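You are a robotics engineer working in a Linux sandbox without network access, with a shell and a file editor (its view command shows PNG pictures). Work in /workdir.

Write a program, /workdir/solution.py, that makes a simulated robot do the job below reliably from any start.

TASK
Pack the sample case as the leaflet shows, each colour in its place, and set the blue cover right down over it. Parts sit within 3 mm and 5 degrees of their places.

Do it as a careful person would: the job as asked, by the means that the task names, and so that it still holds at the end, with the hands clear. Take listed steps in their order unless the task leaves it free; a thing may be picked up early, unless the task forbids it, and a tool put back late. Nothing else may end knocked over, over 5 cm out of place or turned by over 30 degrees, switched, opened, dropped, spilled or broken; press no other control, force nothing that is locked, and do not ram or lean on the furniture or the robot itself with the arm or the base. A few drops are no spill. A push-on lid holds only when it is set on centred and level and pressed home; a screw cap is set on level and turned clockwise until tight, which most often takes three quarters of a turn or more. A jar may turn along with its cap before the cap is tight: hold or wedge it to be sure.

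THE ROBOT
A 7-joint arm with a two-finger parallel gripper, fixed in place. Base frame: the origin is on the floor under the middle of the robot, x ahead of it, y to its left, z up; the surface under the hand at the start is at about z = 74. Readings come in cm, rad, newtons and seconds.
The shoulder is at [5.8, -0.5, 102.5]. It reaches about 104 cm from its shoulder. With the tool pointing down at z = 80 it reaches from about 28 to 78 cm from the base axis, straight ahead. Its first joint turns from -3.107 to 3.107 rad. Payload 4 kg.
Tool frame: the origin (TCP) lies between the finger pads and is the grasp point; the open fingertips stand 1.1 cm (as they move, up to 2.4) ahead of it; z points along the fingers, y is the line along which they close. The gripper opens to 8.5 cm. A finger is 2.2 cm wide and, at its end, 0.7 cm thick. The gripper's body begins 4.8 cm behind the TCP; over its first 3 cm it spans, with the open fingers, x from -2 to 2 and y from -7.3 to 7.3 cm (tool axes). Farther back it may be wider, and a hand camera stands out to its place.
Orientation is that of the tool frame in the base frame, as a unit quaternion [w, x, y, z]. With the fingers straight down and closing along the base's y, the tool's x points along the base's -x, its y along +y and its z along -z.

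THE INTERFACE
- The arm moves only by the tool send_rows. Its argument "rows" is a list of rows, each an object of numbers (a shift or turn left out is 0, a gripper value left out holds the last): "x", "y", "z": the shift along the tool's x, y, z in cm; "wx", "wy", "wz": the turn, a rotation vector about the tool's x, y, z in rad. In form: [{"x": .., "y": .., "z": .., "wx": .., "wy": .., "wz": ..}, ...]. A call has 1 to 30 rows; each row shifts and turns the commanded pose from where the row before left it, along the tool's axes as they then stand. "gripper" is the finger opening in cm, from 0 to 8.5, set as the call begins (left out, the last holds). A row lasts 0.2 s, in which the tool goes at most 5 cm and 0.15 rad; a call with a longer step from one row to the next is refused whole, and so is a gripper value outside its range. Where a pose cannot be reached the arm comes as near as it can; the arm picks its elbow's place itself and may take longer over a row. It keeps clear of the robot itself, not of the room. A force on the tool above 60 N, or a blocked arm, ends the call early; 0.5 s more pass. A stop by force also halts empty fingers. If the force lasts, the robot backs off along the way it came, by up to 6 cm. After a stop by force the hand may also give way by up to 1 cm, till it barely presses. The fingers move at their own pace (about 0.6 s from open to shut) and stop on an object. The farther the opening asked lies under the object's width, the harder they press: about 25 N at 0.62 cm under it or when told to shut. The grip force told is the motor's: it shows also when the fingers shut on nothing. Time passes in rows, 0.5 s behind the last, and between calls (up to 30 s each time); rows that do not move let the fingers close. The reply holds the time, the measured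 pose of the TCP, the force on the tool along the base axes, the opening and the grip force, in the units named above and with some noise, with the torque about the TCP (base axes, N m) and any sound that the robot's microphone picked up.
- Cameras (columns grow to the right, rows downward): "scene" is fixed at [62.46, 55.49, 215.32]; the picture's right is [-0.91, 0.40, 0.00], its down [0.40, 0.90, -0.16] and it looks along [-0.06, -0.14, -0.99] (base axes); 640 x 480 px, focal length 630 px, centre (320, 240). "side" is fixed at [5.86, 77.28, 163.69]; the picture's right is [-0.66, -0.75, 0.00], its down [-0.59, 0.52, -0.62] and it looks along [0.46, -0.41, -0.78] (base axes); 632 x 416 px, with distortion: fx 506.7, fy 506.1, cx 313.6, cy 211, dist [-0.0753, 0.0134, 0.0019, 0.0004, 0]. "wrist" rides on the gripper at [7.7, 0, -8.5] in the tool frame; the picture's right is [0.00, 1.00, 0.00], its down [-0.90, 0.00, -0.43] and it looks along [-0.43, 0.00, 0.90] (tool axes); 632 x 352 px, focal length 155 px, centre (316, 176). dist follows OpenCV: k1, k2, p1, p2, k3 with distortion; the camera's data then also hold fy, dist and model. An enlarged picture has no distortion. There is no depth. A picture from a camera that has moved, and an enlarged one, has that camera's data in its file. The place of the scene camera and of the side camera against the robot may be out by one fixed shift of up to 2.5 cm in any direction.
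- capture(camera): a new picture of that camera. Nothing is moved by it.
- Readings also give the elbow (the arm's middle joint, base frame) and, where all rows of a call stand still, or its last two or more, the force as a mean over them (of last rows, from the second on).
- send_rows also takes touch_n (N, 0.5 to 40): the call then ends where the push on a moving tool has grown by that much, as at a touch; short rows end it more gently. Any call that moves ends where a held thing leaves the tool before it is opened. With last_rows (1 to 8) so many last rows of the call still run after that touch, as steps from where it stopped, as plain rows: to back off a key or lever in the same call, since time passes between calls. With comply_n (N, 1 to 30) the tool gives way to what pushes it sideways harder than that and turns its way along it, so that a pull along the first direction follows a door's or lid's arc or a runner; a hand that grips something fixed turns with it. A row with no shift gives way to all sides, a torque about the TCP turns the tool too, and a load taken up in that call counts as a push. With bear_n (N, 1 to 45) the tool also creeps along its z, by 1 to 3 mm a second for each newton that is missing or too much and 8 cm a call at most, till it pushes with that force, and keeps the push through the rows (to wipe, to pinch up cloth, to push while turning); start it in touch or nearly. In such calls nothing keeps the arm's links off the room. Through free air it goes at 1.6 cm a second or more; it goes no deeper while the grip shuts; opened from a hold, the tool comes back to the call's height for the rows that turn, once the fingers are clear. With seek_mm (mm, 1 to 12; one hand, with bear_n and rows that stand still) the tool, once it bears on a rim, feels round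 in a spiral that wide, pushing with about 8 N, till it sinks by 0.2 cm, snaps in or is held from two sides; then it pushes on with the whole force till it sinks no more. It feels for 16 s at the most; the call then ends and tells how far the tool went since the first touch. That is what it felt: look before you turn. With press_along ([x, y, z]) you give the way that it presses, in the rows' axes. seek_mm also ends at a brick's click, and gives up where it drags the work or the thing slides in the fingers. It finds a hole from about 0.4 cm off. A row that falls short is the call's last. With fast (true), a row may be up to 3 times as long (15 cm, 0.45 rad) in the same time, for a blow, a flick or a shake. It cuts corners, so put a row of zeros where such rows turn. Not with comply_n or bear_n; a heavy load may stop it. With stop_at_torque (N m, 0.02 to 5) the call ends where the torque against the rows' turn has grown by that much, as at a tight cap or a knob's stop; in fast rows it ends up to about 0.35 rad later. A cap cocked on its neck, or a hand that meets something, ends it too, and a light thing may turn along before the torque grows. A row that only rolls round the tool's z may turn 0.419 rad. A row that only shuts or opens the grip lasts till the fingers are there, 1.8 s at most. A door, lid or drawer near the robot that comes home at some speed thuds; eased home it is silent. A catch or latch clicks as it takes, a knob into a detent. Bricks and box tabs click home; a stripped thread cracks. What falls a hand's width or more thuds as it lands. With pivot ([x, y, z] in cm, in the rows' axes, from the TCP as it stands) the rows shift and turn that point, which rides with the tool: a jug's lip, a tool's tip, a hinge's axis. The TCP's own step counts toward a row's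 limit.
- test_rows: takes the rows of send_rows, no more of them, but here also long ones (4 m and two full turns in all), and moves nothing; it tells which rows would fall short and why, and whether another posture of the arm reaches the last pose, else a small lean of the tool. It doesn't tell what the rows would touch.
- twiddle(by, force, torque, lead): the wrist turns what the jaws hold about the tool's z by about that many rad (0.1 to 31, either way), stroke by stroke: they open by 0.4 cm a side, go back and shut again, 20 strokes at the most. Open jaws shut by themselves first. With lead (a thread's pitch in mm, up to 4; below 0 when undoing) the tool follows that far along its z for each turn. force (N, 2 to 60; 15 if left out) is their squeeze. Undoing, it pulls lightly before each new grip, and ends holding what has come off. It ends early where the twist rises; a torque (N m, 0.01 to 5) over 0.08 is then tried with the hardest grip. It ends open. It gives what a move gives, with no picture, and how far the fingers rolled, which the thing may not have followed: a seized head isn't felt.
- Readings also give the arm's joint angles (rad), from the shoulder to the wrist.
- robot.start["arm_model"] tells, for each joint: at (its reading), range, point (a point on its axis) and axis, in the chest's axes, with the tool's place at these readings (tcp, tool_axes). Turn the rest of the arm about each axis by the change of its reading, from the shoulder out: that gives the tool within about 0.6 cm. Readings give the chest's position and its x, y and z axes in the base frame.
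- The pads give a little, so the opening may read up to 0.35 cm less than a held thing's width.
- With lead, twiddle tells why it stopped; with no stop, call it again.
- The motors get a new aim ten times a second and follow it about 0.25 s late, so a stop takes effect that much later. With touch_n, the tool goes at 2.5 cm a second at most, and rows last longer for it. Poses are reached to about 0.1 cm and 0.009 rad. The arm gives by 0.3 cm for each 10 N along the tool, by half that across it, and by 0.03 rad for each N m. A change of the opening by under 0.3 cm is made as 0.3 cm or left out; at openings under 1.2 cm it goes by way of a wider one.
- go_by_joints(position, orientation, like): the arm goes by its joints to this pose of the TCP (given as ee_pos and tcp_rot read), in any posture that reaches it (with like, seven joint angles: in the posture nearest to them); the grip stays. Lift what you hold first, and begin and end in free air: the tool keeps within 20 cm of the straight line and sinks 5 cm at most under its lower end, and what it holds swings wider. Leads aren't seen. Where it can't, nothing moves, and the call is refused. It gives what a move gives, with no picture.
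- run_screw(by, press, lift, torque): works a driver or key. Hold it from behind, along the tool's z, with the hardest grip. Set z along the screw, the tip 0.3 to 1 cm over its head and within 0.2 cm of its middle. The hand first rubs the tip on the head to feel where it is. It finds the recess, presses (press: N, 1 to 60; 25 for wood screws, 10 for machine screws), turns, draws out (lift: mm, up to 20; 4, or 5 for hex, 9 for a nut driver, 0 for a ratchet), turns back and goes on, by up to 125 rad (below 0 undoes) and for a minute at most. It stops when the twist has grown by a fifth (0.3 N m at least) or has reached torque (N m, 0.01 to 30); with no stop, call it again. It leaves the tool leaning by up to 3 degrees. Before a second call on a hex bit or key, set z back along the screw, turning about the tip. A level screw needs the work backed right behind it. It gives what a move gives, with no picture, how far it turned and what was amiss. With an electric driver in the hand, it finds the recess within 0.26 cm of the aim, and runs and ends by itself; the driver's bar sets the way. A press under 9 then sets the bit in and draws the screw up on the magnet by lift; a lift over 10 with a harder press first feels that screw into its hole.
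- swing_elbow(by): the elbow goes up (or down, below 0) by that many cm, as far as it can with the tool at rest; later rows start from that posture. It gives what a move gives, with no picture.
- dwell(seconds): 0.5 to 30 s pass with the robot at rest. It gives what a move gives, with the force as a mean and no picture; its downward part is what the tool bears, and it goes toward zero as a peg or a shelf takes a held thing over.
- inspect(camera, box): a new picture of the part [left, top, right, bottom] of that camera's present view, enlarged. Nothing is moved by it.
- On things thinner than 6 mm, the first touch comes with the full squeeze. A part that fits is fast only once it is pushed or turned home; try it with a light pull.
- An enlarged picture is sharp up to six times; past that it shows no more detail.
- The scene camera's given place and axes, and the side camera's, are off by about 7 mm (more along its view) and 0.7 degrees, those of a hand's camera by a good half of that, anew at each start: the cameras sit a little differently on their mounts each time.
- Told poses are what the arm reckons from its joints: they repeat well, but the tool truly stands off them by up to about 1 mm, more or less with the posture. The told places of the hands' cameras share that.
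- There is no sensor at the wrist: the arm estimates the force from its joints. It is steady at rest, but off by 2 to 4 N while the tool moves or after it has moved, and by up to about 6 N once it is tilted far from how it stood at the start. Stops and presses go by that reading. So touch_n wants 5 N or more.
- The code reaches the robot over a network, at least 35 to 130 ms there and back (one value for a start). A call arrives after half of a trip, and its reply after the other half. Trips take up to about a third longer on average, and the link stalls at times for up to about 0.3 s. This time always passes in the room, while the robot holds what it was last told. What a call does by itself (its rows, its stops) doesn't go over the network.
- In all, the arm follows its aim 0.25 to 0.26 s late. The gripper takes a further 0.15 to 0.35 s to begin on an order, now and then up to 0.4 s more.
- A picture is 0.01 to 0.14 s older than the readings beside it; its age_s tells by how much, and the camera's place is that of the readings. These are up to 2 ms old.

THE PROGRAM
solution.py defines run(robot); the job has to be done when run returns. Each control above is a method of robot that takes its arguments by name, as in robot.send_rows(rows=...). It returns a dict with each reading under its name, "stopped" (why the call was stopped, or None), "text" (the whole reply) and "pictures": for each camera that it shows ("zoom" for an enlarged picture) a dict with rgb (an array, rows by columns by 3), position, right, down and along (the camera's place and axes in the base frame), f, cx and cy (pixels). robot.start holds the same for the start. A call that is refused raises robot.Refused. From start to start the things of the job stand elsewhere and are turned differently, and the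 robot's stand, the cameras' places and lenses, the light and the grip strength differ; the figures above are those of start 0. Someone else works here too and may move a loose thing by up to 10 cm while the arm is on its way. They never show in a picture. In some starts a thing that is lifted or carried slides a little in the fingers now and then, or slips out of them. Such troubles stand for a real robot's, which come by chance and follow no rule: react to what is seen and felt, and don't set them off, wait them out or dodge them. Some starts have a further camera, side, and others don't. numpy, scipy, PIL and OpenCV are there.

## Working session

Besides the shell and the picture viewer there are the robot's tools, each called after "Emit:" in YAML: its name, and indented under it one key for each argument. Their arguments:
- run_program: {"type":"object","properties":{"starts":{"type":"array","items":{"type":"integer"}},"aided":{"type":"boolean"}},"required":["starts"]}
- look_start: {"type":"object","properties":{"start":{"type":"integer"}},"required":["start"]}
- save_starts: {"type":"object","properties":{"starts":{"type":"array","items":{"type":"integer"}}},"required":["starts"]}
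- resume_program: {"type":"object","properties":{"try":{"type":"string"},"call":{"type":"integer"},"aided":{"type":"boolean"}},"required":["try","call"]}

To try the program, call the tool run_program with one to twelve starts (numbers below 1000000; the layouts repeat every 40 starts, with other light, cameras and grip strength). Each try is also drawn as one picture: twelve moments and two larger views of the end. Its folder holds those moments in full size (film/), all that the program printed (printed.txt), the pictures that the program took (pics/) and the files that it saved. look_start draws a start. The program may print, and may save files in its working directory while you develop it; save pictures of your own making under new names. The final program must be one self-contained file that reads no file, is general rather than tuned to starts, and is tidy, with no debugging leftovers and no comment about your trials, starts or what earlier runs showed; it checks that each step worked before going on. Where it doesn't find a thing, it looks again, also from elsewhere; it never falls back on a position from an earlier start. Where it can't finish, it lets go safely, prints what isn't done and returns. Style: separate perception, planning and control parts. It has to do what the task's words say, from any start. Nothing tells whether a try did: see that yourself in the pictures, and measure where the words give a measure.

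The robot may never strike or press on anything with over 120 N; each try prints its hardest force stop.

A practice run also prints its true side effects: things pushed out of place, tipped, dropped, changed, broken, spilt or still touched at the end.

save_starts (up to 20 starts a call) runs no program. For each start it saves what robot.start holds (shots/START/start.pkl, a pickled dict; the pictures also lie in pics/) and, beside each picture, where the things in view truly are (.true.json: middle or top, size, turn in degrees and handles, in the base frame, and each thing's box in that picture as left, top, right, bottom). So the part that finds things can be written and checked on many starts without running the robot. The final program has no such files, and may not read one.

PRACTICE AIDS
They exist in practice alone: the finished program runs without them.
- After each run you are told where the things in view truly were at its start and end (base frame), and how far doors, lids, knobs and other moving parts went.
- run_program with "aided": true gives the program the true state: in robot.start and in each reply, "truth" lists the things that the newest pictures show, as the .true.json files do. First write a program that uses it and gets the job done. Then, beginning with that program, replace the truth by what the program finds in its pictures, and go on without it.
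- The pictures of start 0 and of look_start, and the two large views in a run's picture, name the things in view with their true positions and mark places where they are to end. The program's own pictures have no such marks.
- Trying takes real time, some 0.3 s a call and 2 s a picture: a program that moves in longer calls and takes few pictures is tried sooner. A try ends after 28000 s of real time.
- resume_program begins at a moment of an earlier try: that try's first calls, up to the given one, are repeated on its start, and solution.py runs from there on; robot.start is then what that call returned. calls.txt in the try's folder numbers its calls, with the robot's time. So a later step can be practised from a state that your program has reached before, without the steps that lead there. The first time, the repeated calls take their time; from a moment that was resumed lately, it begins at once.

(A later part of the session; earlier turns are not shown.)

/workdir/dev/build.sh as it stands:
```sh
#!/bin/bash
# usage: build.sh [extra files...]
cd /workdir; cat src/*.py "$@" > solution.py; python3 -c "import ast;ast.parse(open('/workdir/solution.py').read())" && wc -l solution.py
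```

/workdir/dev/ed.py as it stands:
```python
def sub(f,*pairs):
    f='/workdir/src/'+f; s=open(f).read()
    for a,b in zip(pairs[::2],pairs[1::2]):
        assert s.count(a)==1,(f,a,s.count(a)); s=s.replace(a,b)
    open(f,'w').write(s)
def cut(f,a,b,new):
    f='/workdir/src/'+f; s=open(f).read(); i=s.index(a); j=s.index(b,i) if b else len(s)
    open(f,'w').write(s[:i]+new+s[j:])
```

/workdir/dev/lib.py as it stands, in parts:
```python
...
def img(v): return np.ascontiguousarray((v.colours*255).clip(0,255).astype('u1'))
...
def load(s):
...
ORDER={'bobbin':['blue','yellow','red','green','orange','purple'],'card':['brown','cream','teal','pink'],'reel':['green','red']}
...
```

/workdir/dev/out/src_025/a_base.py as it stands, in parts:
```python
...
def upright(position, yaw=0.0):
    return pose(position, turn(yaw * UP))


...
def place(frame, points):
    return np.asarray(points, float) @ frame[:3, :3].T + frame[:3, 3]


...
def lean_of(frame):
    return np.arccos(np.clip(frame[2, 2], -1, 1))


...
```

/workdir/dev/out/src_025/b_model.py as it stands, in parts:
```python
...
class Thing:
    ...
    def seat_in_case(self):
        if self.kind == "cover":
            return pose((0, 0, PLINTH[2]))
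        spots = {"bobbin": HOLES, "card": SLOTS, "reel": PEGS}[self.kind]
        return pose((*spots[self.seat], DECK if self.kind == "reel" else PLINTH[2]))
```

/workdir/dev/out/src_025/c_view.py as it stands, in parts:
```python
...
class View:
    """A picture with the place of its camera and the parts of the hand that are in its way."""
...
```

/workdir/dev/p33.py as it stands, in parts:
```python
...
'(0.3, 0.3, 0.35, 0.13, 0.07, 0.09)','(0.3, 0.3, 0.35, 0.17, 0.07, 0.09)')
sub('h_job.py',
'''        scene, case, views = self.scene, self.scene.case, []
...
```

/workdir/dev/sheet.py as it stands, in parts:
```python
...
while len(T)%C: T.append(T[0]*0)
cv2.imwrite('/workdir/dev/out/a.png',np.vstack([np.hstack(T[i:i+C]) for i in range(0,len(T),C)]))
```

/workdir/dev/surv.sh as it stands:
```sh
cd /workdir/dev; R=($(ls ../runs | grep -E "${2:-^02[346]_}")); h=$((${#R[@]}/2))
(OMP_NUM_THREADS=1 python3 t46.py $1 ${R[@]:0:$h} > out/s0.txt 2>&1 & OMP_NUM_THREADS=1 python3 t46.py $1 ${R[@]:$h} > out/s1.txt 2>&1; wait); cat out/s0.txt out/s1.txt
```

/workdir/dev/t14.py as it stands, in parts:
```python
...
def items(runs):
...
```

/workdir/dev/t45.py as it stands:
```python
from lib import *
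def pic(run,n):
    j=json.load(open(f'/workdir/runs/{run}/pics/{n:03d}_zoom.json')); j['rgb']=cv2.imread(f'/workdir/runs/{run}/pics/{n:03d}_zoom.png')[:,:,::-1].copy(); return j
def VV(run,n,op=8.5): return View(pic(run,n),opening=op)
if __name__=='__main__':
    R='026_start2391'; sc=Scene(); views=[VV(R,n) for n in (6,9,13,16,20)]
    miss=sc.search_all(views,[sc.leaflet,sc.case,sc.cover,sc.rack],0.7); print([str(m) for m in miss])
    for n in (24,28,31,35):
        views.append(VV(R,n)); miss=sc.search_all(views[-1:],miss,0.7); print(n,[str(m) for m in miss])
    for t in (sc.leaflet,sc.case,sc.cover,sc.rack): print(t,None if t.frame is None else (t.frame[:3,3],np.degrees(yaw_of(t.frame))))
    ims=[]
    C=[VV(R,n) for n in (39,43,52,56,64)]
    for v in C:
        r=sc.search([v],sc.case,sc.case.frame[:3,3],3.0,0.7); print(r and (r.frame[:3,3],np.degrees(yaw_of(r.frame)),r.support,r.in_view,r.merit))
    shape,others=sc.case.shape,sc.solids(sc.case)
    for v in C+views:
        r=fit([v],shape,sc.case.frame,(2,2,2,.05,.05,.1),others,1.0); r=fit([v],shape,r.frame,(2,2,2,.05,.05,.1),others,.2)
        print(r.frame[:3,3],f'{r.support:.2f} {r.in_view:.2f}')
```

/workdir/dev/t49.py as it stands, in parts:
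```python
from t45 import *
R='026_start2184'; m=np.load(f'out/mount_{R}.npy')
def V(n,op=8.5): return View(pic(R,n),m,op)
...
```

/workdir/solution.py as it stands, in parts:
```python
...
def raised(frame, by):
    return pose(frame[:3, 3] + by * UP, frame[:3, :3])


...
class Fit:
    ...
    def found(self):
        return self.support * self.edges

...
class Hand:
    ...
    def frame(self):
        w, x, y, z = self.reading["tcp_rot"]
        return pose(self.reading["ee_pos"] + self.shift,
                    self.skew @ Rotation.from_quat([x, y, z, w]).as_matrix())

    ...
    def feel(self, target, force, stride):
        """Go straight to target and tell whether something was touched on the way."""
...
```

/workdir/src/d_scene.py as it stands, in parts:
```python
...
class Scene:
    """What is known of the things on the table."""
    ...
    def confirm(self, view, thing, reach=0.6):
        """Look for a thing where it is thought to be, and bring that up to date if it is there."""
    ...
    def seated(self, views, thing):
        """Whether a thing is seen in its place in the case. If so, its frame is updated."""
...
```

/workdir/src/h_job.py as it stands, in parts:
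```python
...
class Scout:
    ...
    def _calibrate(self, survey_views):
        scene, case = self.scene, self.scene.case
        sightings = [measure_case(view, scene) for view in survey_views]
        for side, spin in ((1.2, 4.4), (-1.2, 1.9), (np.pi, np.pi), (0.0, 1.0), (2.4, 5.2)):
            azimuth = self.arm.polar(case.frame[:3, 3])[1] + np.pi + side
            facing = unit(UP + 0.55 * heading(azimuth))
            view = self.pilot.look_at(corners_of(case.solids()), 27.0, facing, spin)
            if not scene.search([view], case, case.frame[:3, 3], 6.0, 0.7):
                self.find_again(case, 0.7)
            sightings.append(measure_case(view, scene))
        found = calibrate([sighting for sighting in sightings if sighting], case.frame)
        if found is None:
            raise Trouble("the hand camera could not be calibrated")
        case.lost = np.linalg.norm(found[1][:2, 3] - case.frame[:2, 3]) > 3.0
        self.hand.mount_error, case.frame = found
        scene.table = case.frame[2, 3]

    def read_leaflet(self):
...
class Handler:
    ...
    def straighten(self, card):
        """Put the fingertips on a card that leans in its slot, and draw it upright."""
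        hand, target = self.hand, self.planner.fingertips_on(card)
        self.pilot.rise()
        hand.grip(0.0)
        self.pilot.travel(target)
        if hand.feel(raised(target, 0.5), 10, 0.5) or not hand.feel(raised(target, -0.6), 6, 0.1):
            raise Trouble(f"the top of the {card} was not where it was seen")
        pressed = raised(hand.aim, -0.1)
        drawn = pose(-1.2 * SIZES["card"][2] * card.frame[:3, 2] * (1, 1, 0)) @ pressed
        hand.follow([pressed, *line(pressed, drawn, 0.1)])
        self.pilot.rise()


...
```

```bash
cd /workdir && grep -B14 -A3 "TROUBLE the fingers missed" runs/027_start2678/trace.txt | cut -c1-200; grep "green reel" runs/027_start2678/trace.txt | cut -c1-170 | head -14
```

```text
PLAN green reel cost 0.00 (array([0, -0, 0])) [0.  0.  1.2] w5.4 0.5s
TAKE green reel
    #271 t473.6 rows 2  at [66.22 19.6  85.75] err [-0.02   0.08   0.002 -0.001  0.001 -0.   ] F [-0.6  2.1 -0.9] w 1.29 
    #272 t475.4 rows 1 {'gripper': 7.2} at [66.23 19.6  85.78] err [-0.002  0.048  0.031 -0.001  0.001 -0.   ] F [-0.6  2.1 -0.9] w 7.2 
    #274 t480.0 rows 19  at [ 67.01 -11.23  84.66] err [ 0.017 -0.06  -0.105  0.006 -0.001 -0.   ] F [-1.1  1.7  1. ] w 7.2 
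  picture 54 zoom 2.4
  confirm green reel  sup 0.86 view 1.00 col 0.95 [-0.004 -0.028  0.011  0.     0.    -0.003] truth-err [ 0.001 -0.04   0.02 ] tilt 0
    #276 t481.0 rows 1  at [ 67.08 -11.11  84.68] err [ 0.075  0.028 -0.033  0.008  0.     0.006] F [0.2 0.3 0.2] w 7.2 
    #277 t484.2 rows 13 {'touch_n': 12} at [ 67.03 -11.14  78.24] err [ 0.025 -0.002 -0.132 -0.002 -0.002 -0.003] F [1.4 0.6 1.2] w 7.2 
    #278 t486.3 rows 7 {'touch_n': 10} at [ 67.06 -11.16  76.36] err [ 0.055 -0.022 -0.055 -0.002 -0.002 -0.003] F [-0.8  1.  -0.6] w 7.2 
    #279 t487.9 rows 1 {'gripper': 0.0} at [ 67.07 -11.17  76.39] err [ 0.043 -0.023 -0.003 -0.001 -0.001 -0.002] F [-1.2 -0.1  2.1] w 0.0 
LET_GO
    #280 t489.5 rows 1 {'gripper': 6.1} at [ 67.05 -11.13  76.37] err [ 0.023  0.017 -0.023 -0.001 -0.001 -0.002] F [0.6 1.1 0.5] w 6.09 
    #281 t492.0 rows 9  at [ 67.07 -11.12  85.08] err [ 0.043  0.027  0.02  -0.001 -0.003 -0.002] F [0.1 0.8 0. ] w 6.09 
TROUBLE the fingers missed the green reel
CHECK_BULKY
    #283 t497.8 rows 25  at [ 62.55  49.68 101.78] err [ 0.047  0.053  0.019 -0.002 -0.    -0.001] F [0.3 0.9 0.5] w 6.09 
  picture 55 zoom 2.1
  search green reel sup 0.72 view 1.00 col 0.95 truth-err [-0.01  -0.066  0.008] tilt 0 0.1s
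  leaflet True [('red bobbin', 2), ('orange bobbin', 4), ('yellow bobbin', 1), ('green bobbin', 3), ('blue bobbin', 0), ('purple bobbin', 5), ('teal card', 2), ('brown ca
PLAN green reel cost 0.00 (array([0, -0, 0])) [0.  0.  1.2] w5.4 0.5s
TAKE green reel
  confirm green reel  sup 0.86 view 1.00 col 0.95 [-0.004 -0.028  0.011  0.     0.    -0.003] truth-err [ 0.001 -0.04   0.02 ] tilt 0
TROUBLE the fingers missed the green reel
PLAN green reel cost 0.00 (array([0, -0, 0])) [0.  0.  1.2] w5.4 0.4s
TAKE green reel
  confirm green reel FAIL sup 0.00 view 0.00 col 0.00  truth-err [9.397 0.645 0.02 ] tilt 0
  search green reel FAIL  0.0s
TROUBLE the green reel has moved
FIND_AGAIN green reel
  fallen green reel FAIL   1.4s
  fallen green reel sup 0.80 view 1.00 col 0.95 truth-err [ 0.008 -0.01  -0.003] tilt 0 lean 0.01 1.4s
```

```bash
cd /workdir/dev && cat > p34.py <<'EOF'
from ed import *
sub('h_job.py','hand.feel(raised(target, -0.6), 6, 0.1)','hand.feel(raised(target, -0.9), 6, 0.1)',
'''        case.lost = np.linalg.norm(found[1][:2, 3] - case.frame[:2, 3]) > 3.0
        self.hand.mount_error, case.frame = found
        scene.table = case.frame[2, 3]
''','''        last_seen = case.frame
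        self.hand.mount_error, case.frame = found
        case.lost = np.linalg.norm(case.frame[:2, 3] - last_seen[:2, 3]) > 3.0  # it has been moved
        scene.table = case.frame[2, 3]
''')
EOF
python3 p34.py; cd ..; dev/build.sh; awk 'length>100{print FILENAME": "FNR}' solution.py; cp solution.py dev/final_028.py; grep -n "open(\|pickle\|truth\|import " solution.py; sed -n '/^def measure_case/,/^# ====/p' solution.py
```

```text
2389 solution.py
6:from dataclasses import dataclass, replace
7:from functools import cache
8:from itertools import cycle, islice, permutations, product
10:import cv2
11:import numpy as np
12:from scipy.optimize import least_squares
13:from scipy.spatial import ConvexHull
14:from scipy.spatial.transform import Rotation
def measure_case(view, scene):
    """The camera's told frame, the case's frame as seen from it, and the weight of that."""
    shape, others, frame = scene.case.shape, scene.solids(scene.case), scene.case.frame
    for reach in (1.0, 1.0, 0.2):
        result = fit([view], shape, frame, (2, 2, 2, 0.05, 0.05, 0.1), others, reach)
        frame = result.frame
    if result.support < 0.6 or result.in_view < 0.5:
        return None
    doubt = result.doubt + np.diag([0.04] * 3 + [0.0015] * 3) ** 2
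    return view.told, inverse(view.frame) @ frame, np.linalg.inv(np.linalg.cholesky(doubt))


def calibrate(sightings, rough):
    """The hand camera's true seat and the case's frame, from the sightings that agree."""

    def errors(values):
        case = upright(values[6:9], values[9])
        return np.array([step_between(case, nudged(told, values[:6]) @ seen)
                         for told, seen, _ in sightings])

    def misfit(values):
        weighted = [weight @ error for (*_, weight), error in zip(sightings, errors(values))]
        return np.r_[np.ravel(weighted), values[:6] / ([0.6] * 3 + [0.01] * 3),
                     (values[8] - NOMINAL_TABLE) / 0.15]

    guess = np.r_[np.zeros(6), rough[:3, 3], yaw_of(rough)]
    while len(sightings) >= 4:
        values = least_squares(misfit, guess, loss="soft_l1", f_scale=2.0).x
        gaps = np.linalg.norm(errors(values)[:, :2], axis=1)
        if gaps.max() < 0.7:
            return values[:6], upright(values[6:9], values[9])
        sightings = [sighting for sighting, gap in zip(sightings, gaps) if gap < gaps.max()]
    return None

# =============================================================================
```

Emit:
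run_program:
  starts: [3001,3042,3083,3124,3165,3206,3247,3288,3329,3370,3411,3471]

```text
start 3001: the program ran to its end; ended at 596 s after 376 calls; force stops 0; side effects: none; picture: runs/028_start3001/film.png
truly, at the start (base frame, cm): sample case middle [54.1, 25.5, 76.5], turned 164.0 degrees; blue silk bobbin middle [72.7, 35.5, 76.6], turned -111.0 degrees; yellow silk bobbin middle [50.0, 41.0, 76.6], turned -176.0 degrees; red silk bobbin middle [38.9, 49.3, 76.6], turned 178.0 degrees; green silk bobbin middle [44.9, 57.3, 76.6], turned -121.0 degrees; orange silk bobbin middle [51.2, 50.8, 76.6], turned -168.0 degrees; purple silk bobbin middle [61.3, 42.5, 76.6], turned -35.0 degrees; pink wool card middle [60.7, 8.5, 77.3], turned -90.0 degrees; teal wool card middle [51.7, 8.5, 77.3], turned -90.0 degrees; cream wool card middle [65.2, 8.5, 77.3], turned -90.0 degrees; brown wool card middle [56.2, 8.5, 77.3], turned -90.0 degrees; green braid reel middle [63.7, -6.0, 75.0], turned 81.0 degrees; red braid reel middle [43.0, 1.3, 75.0], turned 95.0 degrees; case cover middle [76.4, 63.1, 78.6], turned -114.0 degrees
truly, at the end (base frame, cm): sample case middle [54.4, 25.4, 76.5], turned 164.0 degrees; blue silk bobbin middle [62.3, 18.3, 77.8], turned -94.0 degrees; yellow silk bobbin middle [58.6, 19.4, 77.8], turned 142.0 degrees; red silk bobbin middle [54.9, 20.4, 77.8], turned 117.0 degrees; green silk bobbin middle [51.2, 21.4, 77.8], turned -175.0 degrees; orange silk bobbin middle [47.5, 22.4, 77.8], turned 146.0 degrees; purple silk bobbin middle [44.0, 23.5, 77.8], turned -75.0 degrees; pink wool card middle [63.7, 29.0, 78.0], turned 164.0 degrees; teal wool card middle [63.0, 26.7, 78.0], turned 164.0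 degrees; cream wool card middle [62.4, 24.4, 78.0], turned 164.0 degrees; brown wool card middle [61.7, 22.1, 78.0], turned 164.0 degrees; green braid reel middle [55.0, 28.2, 77.6], turned 80.0 degrees; red braid reel middle [47.7, 30.2, 77.6], turned 124.0 degrees; case cover middle [54.4, 25.4, 79.8], turned 164.0 degrees
Setback: what the fingers held has slipped out.
The case is packed and covered.

start 3042: the program ran to its end; ended at 597 s after 368 calls; force stops 0; side effects: none; picture: runs/028_start3042/film.png
truly, at the start (base frame, cm): sample case middle [53.4, 32.5, 76.5], turned -87.0 degrees; blue silk bobbin middle [35.9, 56.8, 76.6], turned -92.0 degrees; yellow silk bobbin middle [35.1, 75.3, 76.6], turned 142.0 degrees; red silk bobbin middle [68.1, 28.4, 76.6], turned -140.0 degrees; green silk bobbin middle [34.2, 52.2, 76.6], turned -175.0 degrees; orange silk bobbin middle [48.1, 69.6, 76.6], turned 134.0 degrees; purple silk bobbin middle [43.6, 50.2, 76.6], turned 133.0 degrees; pink wool card middle [55.8, 13.5, 77.3], turned -90.0 degrees; teal wool card middle [46.8, 13.5, 77.3], turned -90.0 degrees; cream wool card middle [60.2, 13.5, 77.3], turned -90.0 degrees; brown wool card middle [51.3, 13.5, 77.3], turned -90.0 degrees; green braid reel middle [36.5, 7.3, 75.0], turned 38.0 degrees; red braid reel middle [38.9, 30.1, 75.0], turned 161.0 degrees; case cover middle [60.7, 61.6, 78.6], turned 87.0 degrees
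truly, at the end (base frame, cm): sample case middle [53.4, 32.7, 76.5], turned -87.0 degrees; blue silk bobbin middle [57.6, 42.3, 77.8], turned -117.0 degrees; yellow silk bobbin middle [57.8, 38.6, 77.8], turned 160.0 degrees; red silk bobbin middle [58.0, 34.8, 77.8], turned -79.0 degrees; green silk bobbin middle [58.2, 31.1, 77.8], turned -162.0 degrees; orange silk bobbin middle [58.5, 27.3, 77.8], turned 171.0 degrees; purple silk bobbin middle [58.6, 23.5, 77.8], turned 167.0 degrees; pink wool card middle [47.0, 40.3, 78.0], turned -87.0 degrees; teal wool card middle [49.5, 40.5, 78.0], turned -87.0 degrees; cream wool card middle [51.9, 40.6, 78.0], turned -87.0 degrees; brown wool card middle [54.2, 40.7, 78.0], turned -87.0 degrees; green braid reel middle [50.7, 32.3, 77.6], turned 127.0 degrees; red braid reel middle [51.1, 24.8, 77.6], turned 150.0 degrees; case cover middle [53.5, 32.7, 79.8], turned 93.0 degrees; leaflet middle [82.7, 35.1, 87.3], turned -92.0 degrees
Setback: what the fingers held has slipped out.
The case is packed and covered.

start 3083: the program ran to its end; ended at 560 s after 349 calls; force stops 0; side effects: none; picture: runs/028_start3083/film.png
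truly, at the start (base frame, cm): sample case middle [71.9, 24.4, 76.5], turned -96.0 degrees; blue silk bobbin middle [48.2, 40.2, 76.6], turned -85.0 degrees; yellow silk bobbin middle [57.5, 53.3, 76.6], turned 53.0 degrees; red silk bobbin middle [55.3, 43.0, 76.6], turned 0.0 degrees; green silk bobbin middle [52.7, 32.9, 76.6], turned 76.0 degrees; orange silk bobbin middle [44.2, 68.1, 76.6], turned -2.0 degrees; purple silk bobbin middle [42.2, 40.0, 76.6], turned 76.0 degrees; pink wool card middle [65.7, 3.5, 77.3], turned -90.0 degrees; teal wool card middle [56.7, 3.5, 77.3], turned -90.0 degrees; cream wool card middle [70.2, 3.5, 77.3], turned -90.0 degrees; brown wool card middle [61.2, 3.5, 77.3], turned -90.0 degrees; green braid reel middle [48.9, 22.4, 75.0], turned 108.0 degrees; red braid reel middle [66.1, -6.6, 75.0], turned -123.0 degrees; case cover middle [74.5, 66.5, 78.6], turned -116.0 degrees
truly, at the end (base frame, cm): sample case middle [71.9, 24.6, 76.5], turned -96.0 degrees; blue silk bobbin middle [77.5, 33.6, 77.8], turned -64.0 degrees; yellow silk bobbin middle [77.1, 29.8, 77.8], turned 32.0 degrees; red silk bobbin middle [76.8, 26.0, 77.8], turned 1.0 degrees; green silk bobbin middle [76.3, 22.3, 77.8], turned 62.0 degrees; orange silk bobbin middle [75.9, 18.5, 77.8], turned -3.0 degrees; purple silk bobbin middle [75.6, 14.7, 77.8], turned 62.0 degrees; pink wool card middle [66.7, 33.1, 78.0], turned -96.0 degrees; teal wool card middle [69.1, 32.9, 78.0], turned -96.0 degrees; cream wool card middle [71.5, 32.6, 78.0], turned -96.0 degrees; brown wool card middle [73.9, 32.4, 78.0], turned -96.0 degrees; green braid reel middle [69.1, 24.7, 77.6], turned 132.0 degrees; red braid reel middle [68.3, 17.1, 77.6], turned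 -96.0 degrees; case cover middle [72.0, 24.7, 79.8], turned -96.0 degrees; leaflet middle [99.2, 27.4, 87.3], turned -88.0 degrees
The case is packed and covered.

start 3124: the program ran to its end; ended at 568 s after 342 calls; force stops 0; side effects: none; picture: runs/028_start3124/film.png
truly, at the start (base frame, cm): sample case middle [53.0, 16.3, 76.5], turned -90.0 degrees; blue silk bobbin middle [64.1, 19.0, 76.6], turned -77.0 degrees; yellow silk bobbin middle [32.4, 32.7, 76.6], turned -135.0 degrees; red silk bobbin middle [38.9, 2.4, 76.6], turned 25.0 degrees; green silk bobbin middle [41.1, 28.0, 76.6], turned -144.0 degrees; orange silk bobbin middle [56.9, 35.4, 76.6], turned 88.0 degrees; purple silk bobbin middle [37.5, 19.6, 76.6], turned -39.0 degrees; pink wool card middle [55.7, -6.5, 77.3], turned -90.0 degrees; teal wool card middle [46.7, -6.5, 77.3], turned -90.0 degrees; cream wool card middle [60.2, -6.5, 77.3], turned -90.0 degrees; brown wool card middle [51.2, -6.5, 77.3], turned -90.0 degrees; green braid reel middle [37.6, -5.6, 75.0], turned -173.0 degrees; red braid reel middle [69.3, 9.6, 75.0], turned 118.0 degrees; case cover middle [65.5, 53.8, 78.6], turned -99.0 degrees
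truly, at the end (base frame, cm): sample case middle [53.0, 16.3, 76.5], turned -90.0 degrees; blue silk bobbin middle [57.7, 25.9, 77.8], turned -58.0 degrees; yellow silk bobbin middle [57.7, 22.1, 77.8], turned -120.0 degrees; red silk bobbin middle [57.6, 18.2, 77.8], turned 101.0 degrees; green silk bobbin middle [57.8, 14.5, 77.8], turned -100.0 degrees; orange silk bobbin middle [57.7, 10.7, 77.8], turned 119.0 degrees; purple silk bobbin middle [57.7, 6.9, 77.8], turned 4.0 degrees; pink wool card middle [47.0, 24.3, 78.0], turned 90.0 degrees; teal wool card middle [49.4, 24.3, 78.0], turned 90.0 degrees; cream wool card middle [51.8, 24.3, 78.0], turned 90.0 degrees; brown wool card middle [54.2, 24.3, 78.0], turned 91.0 degrees; green braid reel middle [50.2, 16.1, 77.6], turned -50.0 degrees; red braid reel middle [50.2, 8.6, 77.6], turned 135.0 degrees; case cover middle [53.0, 16.4, 79.8], turned -90.0 degrees
The case is packed and covered.

start 3165: the program ran to its end; ended at 539 s after 330 calls; force stops 0; side effects: none; picture: runs/028_start3165/film.png
truly, at the start (base frame, cm): sample case middle [66.5, 18.4, 76.5], turned -108.0 degrees; blue silk bobbin middle [44.0, 38.3, 76.6], turned 154.0 degrees; yellow silk bobbin middle [52.3, 56.5, 76.6], turned -42.0 degrees; red silk bobbin middle [45.3, 62.0, 76.6], turned 66.0 degrees; green silk bobbin middle [50.1, 30.4, 76.6], turned -91.0 degrees; orange silk bobbin middle [41.2, 48.1, 76.6], turned 80.0 degrees; purple silk bobbin middle [40.6, 28.5, 76.6], turned 130.0 degrees; pink wool card middle [60.7, -1.5, 77.3], turned -90.0 degrees; teal wool card middle [51.8, -1.5, 77.3], turned -90.0 degrees; cream wool card middle [65.2, -1.5, 77.3], turned -90.0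 degrees; brown wool card middle [56.2, -1.5, 77.3], turned -90.0 degrees; green braid reel middle [43.4, 6.4, 75.0], turned 83.0 degrees; red braid reel middle [71.8, -7.6, 75.0], turned -174.0 degrees; case cover middle [68.1, 53.0, 78.6], turned -85.0 degrees
truly, at the end (base frame, cm): sample case middle [66.6, 18.5, 76.5], turned -107.0 degrees; blue silk bobbin middle [73.8, 26.3, 77.8], turned 111.0 degrees; yellow silk bobbin middle [72.7, 22.6, 77.8], turned -43.0 degrees; red silk bobbin middle [71.6, 19.0, 77.8], turned 63.0 degrees; green silk bobbin middle [70.5, 15.4, 77.8], turned -65.0 degrees; orange silk bobbin middle [69.4, 11.8, 77.8], turned 86.0 degrees; purple silk bobbin middle [68.2, 8.1, 77.8], turned 147.0 degrees; pink wool card middle [63.2, 28.0, 78.0], turned 73.0 degrees; teal wool card middle [65.5, 27.2, 78.0], turned 73.0 degrees; cream wool card middle [67.8, 26.5, 78.0], turned 73.0 degrees; brown wool card middle [70.1, 25.8, 78.0], turned 73.0 degrees; green braid reel middle [63.9, 19.2, 77.6], turned 111.0 degrees; red braid reel middle [61.7, 11.9, 77.6], turned -148.0 degrees; case cover middle [66.7, 18.6, 79.8], turned -107.0 degrees; leaflet middle [90.6, 21.4, 87.3], turned -92.0 degrees
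The case is packed and covered.

start 3206: the program ran to its end; ended at 569 s after 344 calls; force stops 0; side effects: none; picture: runs/028_start3206/film.png
truly, at the start (base frame, cm): sample case middle [55.6, 23.0, 76.5], turned -90.0 degrees; blue silk bobbin middle [69.5, 31.0, 76.6], turned 148.0 degrees; yellow silk bobbin middle [43.8, 52.6, 76.6], turned 139.0 degrees; red silk bobbin middle [67.8, 20.4, 76.6], turned 141.0 degrees; green silk bobbin middle [37.0, 19.5, 76.6], turned -23.0 degrees; orange silk bobbin middle [38.7, 49.7, 76.6], turned -43.0 degrees; purple silk bobbin middle [46.3, 43.3, 76.6], turned 175.0 degrees; pink wool card middle [55.8, -1.5, 77.3], turned -90.0 degrees; teal wool card middle [46.8, -1.5, 77.3], turned -90.0 degrees; cream wool card middle [60.2, -1.5, 77.3], turned -90.0 degrees; brown wool card middle [51.3, -1.5, 77.3], turned -90.0 degrees; green braid reel middle [68.5, 7.0, 75.0], turned 168.0 degrees; red braid reel middle [73.7, -7.1, 75.0], turned 15.0 degrees; case cover middle [57.8, 60.7, 78.6], turned -78.0 degrees
truly, at the end (base frame, cm): sample case middle [55.6, 23.2, 76.5], turned -90.0 degrees; blue silk bobbin middle [60.3, 32.7, 77.8], turned 148.0 degrees; yellow silk bobbin middle [60.3, 28.9, 77.8], turned 135.0 degrees; red silk bobbin middle [60.3, 25.1, 77.8], turned -158.0 degrees; green silk bobbin middle [60.3, 21.3, 77.8], turned 24.0 degrees; orange silk bobbin middle [60.3, 17.5, 77.8], turned -29.0 degrees; purple silk bobbin middle [60.2, 13.6, 77.8], turned -162.0 degrees; pink wool card middle [49.6, 31.2, 78.0], turned 90.0 degrees; teal wool card middle [52.2, 31.1, 78.0], turned 90.0 degrees; cream wool card middle [54.4, 31.1, 78.0], turned 90.0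 degrees; brown wool card middle [56.9, 31.1, 78.0], turned 90.0 degrees; green braid reel middle [52.8, 23.0, 77.6], turned -132.0 degrees; red braid reel middle [52.8, 15.4, 77.6], turned 45.0 degrees; case cover middle [55.6, 23.2, 79.8], turned -90.0 degrees
The case is packed and covered.

start 3247: the program ran to its end; ended at 577 s after 341 calls; force stops 0; side effects: none; picture: runs/028_start3247/film.png
truly, at the start (base frame, cm): sample case middle [52.8, 16.5, 76.5], turned -84.0 degrees; blue silk bobbin middle [68.7, 7.6, 76.6], turned 173.0 degrees; yellow silk bobbin middle [46.7, 50.7, 76.6], turned -147.0 degrees; red silk bobbin middle [37.3, 11.1, 76.6], turned -34.0 degrees; green silk bobbin middle [38.4, 36.2, 76.6], turned 111.0 degrees; orange silk bobbin middle [38.3, 50.8, 76.6], turned -154.0 degrees; purple silk bobbin middle [39.4, 56.1, 76.6], turned 112.0 degrees; pink wool card middle [55.8, -6.5, 77.3], turned -90.0 degrees; teal wool card middle [46.8, -6.5, 77.3], turned -90.0 degrees; cream wool card middle [60.2, -6.5, 77.3], turned -90.0 degrees; brown wool card middle [51.3, -6.5, 77.3], turned -90.0 degrees; green braid reel middle [36.4, 0.8, 75.0], turned 15.0 degrees; red braid reel middle [56.9, -22.0, 75.0], turned 93.0 degrees; case cover middle [64.5, 44.2, 78.6], turned 180.0 degrees; leaflet middle [82.3, 5.1, 87.3], turned -88.0 degrees
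truly, at the end (base frame, cm): sample case middle [52.7, 16.6, 76.5], turned -84.0 degrees; blue silk bobbin middle [56.4, 26.6, 77.8], turned 153.0 degrees; yellow silk bobbin middle [56.9, 22.8, 77.8], turned -81.0 degrees; red silk bobbin middle [57.3, 19.0, 77.8], turned 29.0 degrees; green silk bobbin middle [57.7, 15.1, 77.8], turned 148.0 degrees; orange silk bobbin middle [58.0, 11.4, 77.8], turned -132.0 degrees; purple silk bobbin middle [58.3, 7.6, 77.8], turned 138.0 degrees; pink wool card middle [46.0, 23.9, 78.0], turned 96.0 degrees; teal wool card middle [48.4, 24.1, 78.0], turned 97.0 degrees; cream wool card middle [50.7, 24.4, 78.0], turned 96.0 degrees; brown wool card middle [53.1, 24.6, 78.0], turned 96.0 degrees; green braid reel middle [50.0, 16.1, 77.6], turned 127.0 degrees; red braid reel middle [50.8, 8.5, 77.6], turned 160.0 degrees; case cover middle [52.8, 16.6, 79.8], turned -84.0 degrees; leaflet middle [82.3, 5.1, 87.3], turned -88.0 degrees
The case is packed and covered.

start 3288: the program ran to its end; ended at 627 s after 371 calls; force stops 0; side effects: none; picture: runs/028_start3288/film.png
truly, at the start (base frame, cm): sample case middle [57.0, 26.7, 76.5], turned -95.0 degrees; blue silk bobbin middle [36.3, 30.8, 76.6], turned -123.0 degrees; yellow silk bobbin middle [38.2, 36.2, 76.6], turned -82.0 degrees; red silk bobbin middle [37.1, 56.9, 76.6], turned -146.0 degrees; green silk bobbin middle [42.8, 47.9, 76.6], turned 90.0 degrees; orange silk bobbin middle [46.0, 74.6, 76.6], turned 88.0 degrees; purple silk bobbin middle [35.8, 66.8, 76.6], turned 93.0 degrees; pink wool card middle [55.7, 3.5, 77.3], turned -90.0 degrees; teal wool card middle [46.7, 3.5, 77.3], turned -90.0 degrees; cream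 wool card middle [60.2, 3.5, 77.3], turned -90.0 degrees; brown wool card middle [51.2, 3.5, 77.3], turned -90.0 degrees; green braid reel middle [67.2, 2.8, 75.0], turned 3.0 degrees; red braid reel middle [41.0, -10.5, 75.0], turned -116.0 degrees; case cover middle [58.4, 55.9, 78.6], turned -84.0 degrees
truly, at the end (base frame, cm): sample case middle [57.1, 26.8, 76.5], turned -96.0 degrees; blue silk bobbin middle [62.6, 35.8, 77.8], turned -132.0 degrees; yellow silk bobbin middle [62.3, 32.0, 77.8], turned -79.0 degrees; red silk bobbin middle [61.9, 28.2, 77.8], turned -141.0 degrees; green silk bobbin middle [61.6, 24.5, 77.8], turned 100.0 degrees; orange silk bobbin middle [61.2, 20.7, 77.8], turned 99.0 degrees; purple silk bobbin middle [60.9, 16.9, 77.8], turned 100.0 degrees; pink wool card middle [51.9, 35.3, 78.0], turned -96.0 degrees; teal wool card middle [54.3, 35.1, 78.0], turned -96.0 degrees; cream wool card middle [56.6, 34.8, 78.0], turned -95.0 degrees; brown wool card middle [59.1, 34.6, 78.0], turned -95.0 degrees; green braid reel middle [54.3, 26.8, 77.6], turned 60.0 degrees; red braid reel middle [53.6, 19.3, 77.6], turned -74.0 degrees; case cover middle [57.2, 26.8, 79.8], turned -96.0 degrees; leaflet middle [82.0, 29.3, 87.3], turned -84.0 degrees
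Setback: the fingers missed the red reel.
Setback: the red reel has moved.
The case is packed and covered.

start 3329: the program ran to its end; ended at 567 s after 337 calls; force stops 0; side effects: none; picture: runs/028_start3329/film.png
truly, at the start (base frame, cm): sample case middle [60.2, 17.6, 76.5], turned -55.0 degrees; blue silk bobbin middle [39.2, 17.1, 76.6], turned 120.0 degrees; yellow silk bobbin middle [41.4, 51.4, 76.6], turned 22.0 degrees; red silk bobbin middle [37.7, 25.7, 76.6], turned 46.0 degrees; green silk bobbin middle [42.3, 58.0, 76.6], turned 78.0 degrees; orange silk bobbin middle [43.0, 44.7, 76.6], turned 109.0 degrees; purple silk bobbin middle [43.0, 29.4, 76.6], turned -135.0 degrees; pink wool card middle [60.7, -1.5, 77.3], turned -90.0 degrees; teal wool card middle [51.8, -1.5, 77.3], turned -90.0 degrees; cream wool card middle [65.2, -1.5, 77.3], turned -90.0 degrees; brown wool card middle [56.2, -1.5, 77.3], turned -90.0 degrees; green braid reel middle [50.0, -15.3, 75.0], turned 43.0 degrees; red braid reel middle [77.4, -13.6, 75.0], turned 50.0 degrees; case cover middle [61.4, 51.6, 78.6], turned 101.0 degrees
truly, at the end (base frame, cm): sample case middle [60.3, 18.1, 76.5], turned -55.0 degrees; blue silk bobbin middle [58.7, 28.5, 77.8], turned 124.0 degrees; yellow silk bobbin middle [61.0, 25.4, 77.8], turned -71.0 degrees; red silk bobbin middle [63.1, 22.3, 77.8], turned -23.0 degrees; green silk bobbin middle [65.3, 19.2, 77.8], turned -29.0 degrees; orange silk bobbin middle [67.4, 16.0, 77.8], turned 37.0 degrees; purple silk bobbin middle [69.5, 12.9, 77.8], turned 158.0 degrees; pink wool card middle [50.8, 21.2, 78.0], turned -55.0 degrees; teal wool card middle [52.8, 22.6, 78.0],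 turned -55.0 degrees; cream wool card middle [54.7, 24.0, 78.0], turned -55.0 degrees; brown wool card middle [56.7, 25.4, 78.0], turned -55.0 degrees; green braid reel middle [58.2, 16.3, 77.6], turned 17.0 degrees; red braid reel middle [62.5, 10.1, 77.6], turned 55.0 degrees; case cover middle [60.3, 18.2, 79.8], turned 125.0 degrees; leaflet middle [93.1, 26.9, 87.3], turned -81.0 degrees
The case is packed and covered.

start 3370: the program ran to its end; ended at 584 s after 356 calls; force stops 0; side effects: none; picture: runs/028_start3370/film.png
truly, at the start (base frame, cm): sample case middle [47.5, 30.2, 76.5], turned 147.0 degrees; blue silk bobbin middle [46.4, 52.3, 76.6], turned -32.0 degrees; yellow silk bobbin middle [39.0, 69.5, 76.6], turned -99.0 degrees; red silk bobbin middle [37.3, 51.9, 76.6], turned 122.0 degrees; green silk bobbin middle [71.8, 33.3, 76.6], turned 54.0 degrees; orange silk bobbin middle [61.3, 50.4, 76.6], turned 102.0 degrees; purple silk bobbin middle [40.4, 57.7, 76.6], turned -165.0 degrees; pink wool card middle [55.8, 8.5, 77.3], turned -90.0 degrees; teal wool card middle [46.8, 8.5, 77.3], turned -90.0 degrees; cream wool card middle [60.2, 8.5, 77.3], turned -90.0 degrees; brown wool card middle [51.3, 8.5, 77.3], turned -90.0 degrees; green braid reel middle [59.1, -8.0, 75.0], turned -93.0 degrees; red braid reel middle [35.0, -11.9, 75.0], turned -90.0 degrees; case cover middle [58.4, 72.2, 78.6], turned -65.0 degrees
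truly, at the end (base frame, cm): sample case middle [47.6, 30.2, 76.5], turned 147.0 degrees; blue silk bobbin middle [53.1, 21.1, 77.8], turned -66.0 degrees; yellow silk bobbin middle [49.8, 23.2, 77.8], turned 156.0 degrees; red silk bobbin middle [46.6, 25.2, 77.8], turned 40.0 degrees; green silk bobbin middle [43.4, 27.2, 77.8], turned 14.0 degrees; orange silk bobbin middle [40.3, 29.3, 77.8], turned 24.0 degrees; purple silk bobbin middle [37.1, 31.4, 77.8], turned 119.0 degrees; pink wool card middle [57.6, 30.8, 78.0], turned 146.0 degrees; teal wool card middle [56.2, 28.8, 78.0], turned -33.0 degrees; cream wool card middle [54.9, 26.9, 78.0], turned 147.0 degrees; brown wool card middle [53.7, 24.8, 78.0], turned 147.0 degrees; green braid reel middle [49.0, 32.6, 77.6], turned -95.0 degrees; red braid reel middle [42.6, 36.7, 77.6], turned -47.0 degrees; case cover middle [47.6, 30.2, 79.8], turned 147.0 degrees
The case is packed and covered.

start 3411: the program ran to its end; ended at 595 s after 374 calls; force stops 0; side effects: none; picture: runs/028_start3411/film.png
truly, at the start (base frame, cm): sample case middle [61.3, 14.9, 76.5], turned -95.0 degrees; blue silk bobbin middle [43.2, 13.1, 76.6], turned 0.0 degrees; yellow silk bobbin middle [45.0, 54.2, 76.6], turned 10.0 degrees; red silk bobbin middle [74.7, 17.2, 76.6], turned 173.0 degrees; green silk bobbin middle [55.6, 35.3, 76.6], turned 44.0 degrees; orange silk bobbin middle [45.0, 23.1, 76.6], turned 89.0 degrees; purple silk bobbin middle [54.0, 48.6, 76.6], turned -26.0 degrees; pink wool card middle [65.7, -6.5, 77.3], turned -90.0 degrees; teal wool card middle [56.7, -6.5, 77.3], turned -90.0 degrees; cream wool card middle [70.2, -6.5, 77.3], turned -90.0 degrees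; brown wool card middle [61.2, -6.5, 77.3], turned -90.0 degrees; green braid reel middle [66.0, -21.1, 75.0], turned -23.0 degrees; red braid reel middle [45.3, -1.9, 75.0], turned 163.0 degrees; case cover middle [73.4, 56.2, 78.6], turned -94.0 degrees
truly, at the end (base frame, cm): sample case middle [61.3, 14.8, 76.5], turned -95.0 degrees; blue silk bobbin middle [66.9, 23.9, 77.8], turned 14.0 degrees; yellow silk bobbin middle [66.6, 20.2, 77.8], turned 28.0 degrees; red silk bobbin middle [66.2, 16.3, 77.8], turned -130.0 degrees; green silk bobbin middle [65.8, 12.5, 77.8], turned 87.0 degrees; orange silk bobbin middle [65.5, 8.7, 77.8], turned 124.0 degrees; purple silk bobbin middle [65.2, 4.9, 77.8], turned 1.0 degrees; pink wool card middle [56.1, 23.4, 78.0], turned -95.0 degrees; teal wool card middle [58.4, 23.1, 78.0], turned -95.0 degrees; cream wool card middle [60.9, 22.9, 78.0], turned 85.0 degrees; brown wool card middle [63.2, 22.7, 78.0], turned 85.0 degrees; green braid reel middle [58.6, 14.9, 77.6], turned 44.0 degrees; red braid reel middle [57.9, 7.4, 77.6], turned 174.0 degrees; case cover middle [61.4, 14.8, 79.8], turned -95.0 degrees
Setback: what the fingers held has slipped out.
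The case is packed and covered.

start 3471: the program ran to its end; ended at 566 s after 352 calls; force stops 0; side effects: none; picture: runs/028_start3471/film.png
truly, at the start (base frame, cm): sample case middle [48.4, 32.9, 76.5], turned 48.0 degrees; blue silk bobbin middle [17.4, 41.4, 76.6], turned 140.0 degrees; yellow silk bobbin middle [11.6, 42.4, 76.6], turned 127.0 degrees; red silk bobbin middle [13.5, 68.2, 76.6], turned -169.0 degrees; green silk bobbin middle [30.2, 32.8, 76.6], turned 159.0 degrees; orange silk bobbin middle [3.2, 55.1, 76.6], turned -103.0 degrees; purple silk bobbin middle [22.5, 43.2, 76.6], turned 16.0 degrees; pink wool card middle [61.7, 24.2, 77.3], turned -45.0 degrees; teal wool card middle [55.3, 17.8, 77.3], turned -45.0 degrees; cream wool card middle [64.9, 27.4, 77.3], turned -45.0 degrees; brown wool card middle [58.5, 21.0, 77.3], turned -45.0 degrees; green braid reel middle [70.7, 1.6, 75.0], turned 164.0 degrees; red braid reel middle [73.5, 34.1, 75.0], turned -71.0 degrees; case cover middle [33.8, 58.5, 78.6], turned 65.0 degrees
truly, at the end (base frame, cm): sample case middle [48.5, 33.1, 76.5], turned 47.0 degrees; blue silk bobbin middle [38.6, 29.3, 77.8], turned 112.0 degrees; yellow silk bobbin middle [41.1, 32.0, 77.8], turned 90.0 degrees; red silk bobbin middle [43.7, 34.9, 77.8], turned 147.0 degrees; green silk bobbin middle [46.3, 37.7, 77.8], turned 144.0 degrees; orange silk bobbin middle [48.9, 40.5, 77.8], turned -147.0 degrees; purple silk bobbin middle [51.4, 43.2, 77.8], turned -6.0 degrees; pink wool card middle [47.5, 23.1, 78.0], turned 47.0 degrees; teal wool card middle [45.7, 24.7, 78.0], turned 47.0 degrees; cream wool card middle [43.9, 26.4, 78.0], turned 47.0 degrees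; brown wool card middle [42.2, 28.0, 78.0], turned 47.0 degrees; green braid reel middle [50.7, 31.4, 77.6], turned -163.0 degrees; red braid reel middle [55.8, 37.0, 77.6], turned -25.0 degrees; case cover middle [48.4, 33.1, 79.8], turned 47.0 degrees; leaflet middle [68.8, 64.9, 87.3], turned -51.0 degrees
The case is packed and covered.
```

```bash
cd /workdir && ls runs/028_start3206; bash dev/surv.sh 0 '^028_' | cut -c1-130; cd dev; cat > t52.py <<'EOF'
# lean and offset of every part in the last two check pictures before the cover is taken
from t45 import *
END={3001:(54.4,25.4,164),3042:(53.4,32.7,-87),3083:(71.9,24.6,-96),3124:(53,16.3,-90),3165:(66.6,18.5,-107),3206:(55.6,23.2,-90),3247:(52.7,16.6,-84),3288:(57.1,26.8,-96),3329:(60.3,18.1,-55),3370:(47.6,30.2,147),3411:(61.3,14.8,-95),3471:(48.5,33.1,47)}
T=[]
for s,(x,y,a) in END.items():
    R=f'028_start{s}'; m=np.load(f'out/mount_{R}.npy')
    N=[int(f[-13:-10]) for f in sorted(glob.glob(f'/workdir/runs/{R}/pics/*_zoom.json'))]
    sc=Scene(); sc.table=74; sc.case.frame=upright((x,y,74),np.radians(a)); sc.case.lost=False
    for t in sc.parts: t.seat=ORDER[t.kind].index(t.colour); t.frame=sc.case.frame@t.seat_in_case(); t.packed=True; t.lost=False
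    ns=N[-7:-5]; views=[View(pic(R,n),m,8.5) for n in ns]; ok=[bool(sc.confirm(v,sc.case,1.0)) for v in views]
    res=[(t,sc.seated(views,t)) for t in sc.parts]
    off=max(np.linalg.norm(place(t.frame,t.middle)-place(sc.case.frame@t.seat_in_case(),t.middle)) for t in sc.parts)
    print(s,ns,ok,'unseated',[str(t) for t,k in res if not k],f'max off {off*10:.1f} mm; card leans',[f'{t.colour} {np.degrees(lean_of(t.frame)):.1f}' for t in sc.cards],f'others {max(np.degrees(lean_of(t.frame)) for t in sc.parts if t.kind!="card"):.1f}')
    im=img(views[0])[:,:,::-1].copy(); im=cv2.resize(im,(440,246),interpolation=cv2.INTER_AREA); cv2.putText(im,str(s),(3,18),0,.6,(0,255,255),2); T.append(im)
cv2.imwrite('out/a.png',np.vstack([np.hstack(T[i:i+4]) for i in range(0,12,4)]))
EOF
python3 t52.py
```

```text
calls.txt
film
film.png
pics
printed.txt
solution.py
028_start3001 [ 0.25  0.23 -0.43] [0.5 0.3 0. ] table 73.98 [(7, 0.1)] views 5/5  []
028_start3042 [0.32 0.31 0.43] [ 0.2 -0.   0.3] table 73.98 [(8, 0.19)] views 5/5  []
028_start3083 [-0.18  0.1  -0.3 ] [ 0.2  0.1 -0.1] table 74.06 [(7, 0.09)] views 5/5  []
028_start3124 [-0.04 -0.05 -0.49] [-0.1 -0.   0.1] table 74.03 [(7, 0.09)] views 5/5  []
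028_start3165 [0.18 0.07 0.38] [-0.1  0.4 -0.4] table 74.00 [(7, 0.06)] views 5/5  []
028_start3206 [ 0.11 -0.01 -0.48] [-0.3  0.   0.1] table 73.99 [(7, 0.04)] views 5/5  []
028_start3247 [ 0.36  0.05 -0.21] [ 0.1 -0.1  0. ] table 74.06 [(7, 0.07)] views 5/5  []
028_start3288 [-0.09  0.09 -1.19] [-0.1  0.2  0.2] table 73.97 [(8, 0.1)] views 5/5  []
028_start3329 [ 0.02  0.36 -0.4 ] [-0.1  0.1  0.5] table 74.04 [(8, 0.34)] views 5/5  []
028_start3370 [ 0.11 -0.38  0.28] [ 0.6 -0.3  0. ] table 74.01 [(7, 0.15)] views 5/5  []
028_start3411 [-0.26 -0.03  0.11] [-0.2 -0.1  0.1] table 73.90 [(8, 0.17)] views 5/5  ['purple bobbin 0.5']
028_start3471 [-0.35  0.07 -0.54] [-0.3  0.3  0.1] table 74.03 [(8, 0.05)] views 9/9  []
3001 [385, 388] [True, True] unseated [] max off 1.2 mm; card leans ['teal 0.0', 'brown 0.3', 'pink 1.2', 'cream 0.2'] others 1.4
3042 [372, 375] [True, True] unseated [] max off 1.1 mm; card leans ['teal 0.8', 'brown 0.4', 'pink 0.9', 'cream 0.0'] others 0.9
3083 [353, 356] [True, True] unseated [] max off 1.2 mm; card leans ['teal 0.4', 'brown 0.7', 'pink 0.2', 'cream 0.8'] others 0.9
3124 [353, 356] [True, True] unseated [] max off 2.4 mm; card leans ['teal 0.5', 'brown 0.7', 'pink 1.6', 'cream 0.4'] others 1.5
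3165 [338, 341] [True, True] unseated [] max off 2.4 mm; card leans ['teal 0.3', 'brown 0.2', 'pink 2.3', 'cream 0.0'] others 0.6
3206 [347, 351] [True, True] unseated [] max off 1.7 mm; card leans ['teal 2.8', 'brown 0.4', 'pink 1.1', 'cream 1.6'] others 0.7
3247 [351, 354] [True, True] unseated [] max off 2.0 mm; card leans ['teal 1.0', 'brown 0.6', 'pink 1.4', 'cream 0.2'] others 0.7
3288 [378, 384] [True, True] unseated [] max off 0.8 mm; card leans ['teal 0.2', 'brown 0.2', 'pink 0.4', 'cream 0.2'] others 0.7
3329 [342, 345] [True, True] unseated [] max off 1.9 mm; card leans ['teal 1.6', 'brown 1.4', 'pink 0.8', 'cream 0.6'] others 1.3
3370 [366, 369] [True, True] unseated [] max off 1.3 mm; card leans ['teal 0.4', 'brown 0.2', 'pink 1.0', 'cream 0.6'] others 1.2
3411 [383, 386] [True, True] unseated [] max off 3.5 mm; card leans ['teal 0.6', 'brown 0.9', 'pink 0.9', 'cream 0.4'] others 3.4
3471 [362, 365] [True, True] unseated [] max off 2.2 mm; card leans ['teal 1.0', 'brown 0.4', 'pink 0.5', 'cream 0.3'] others 1.2
```

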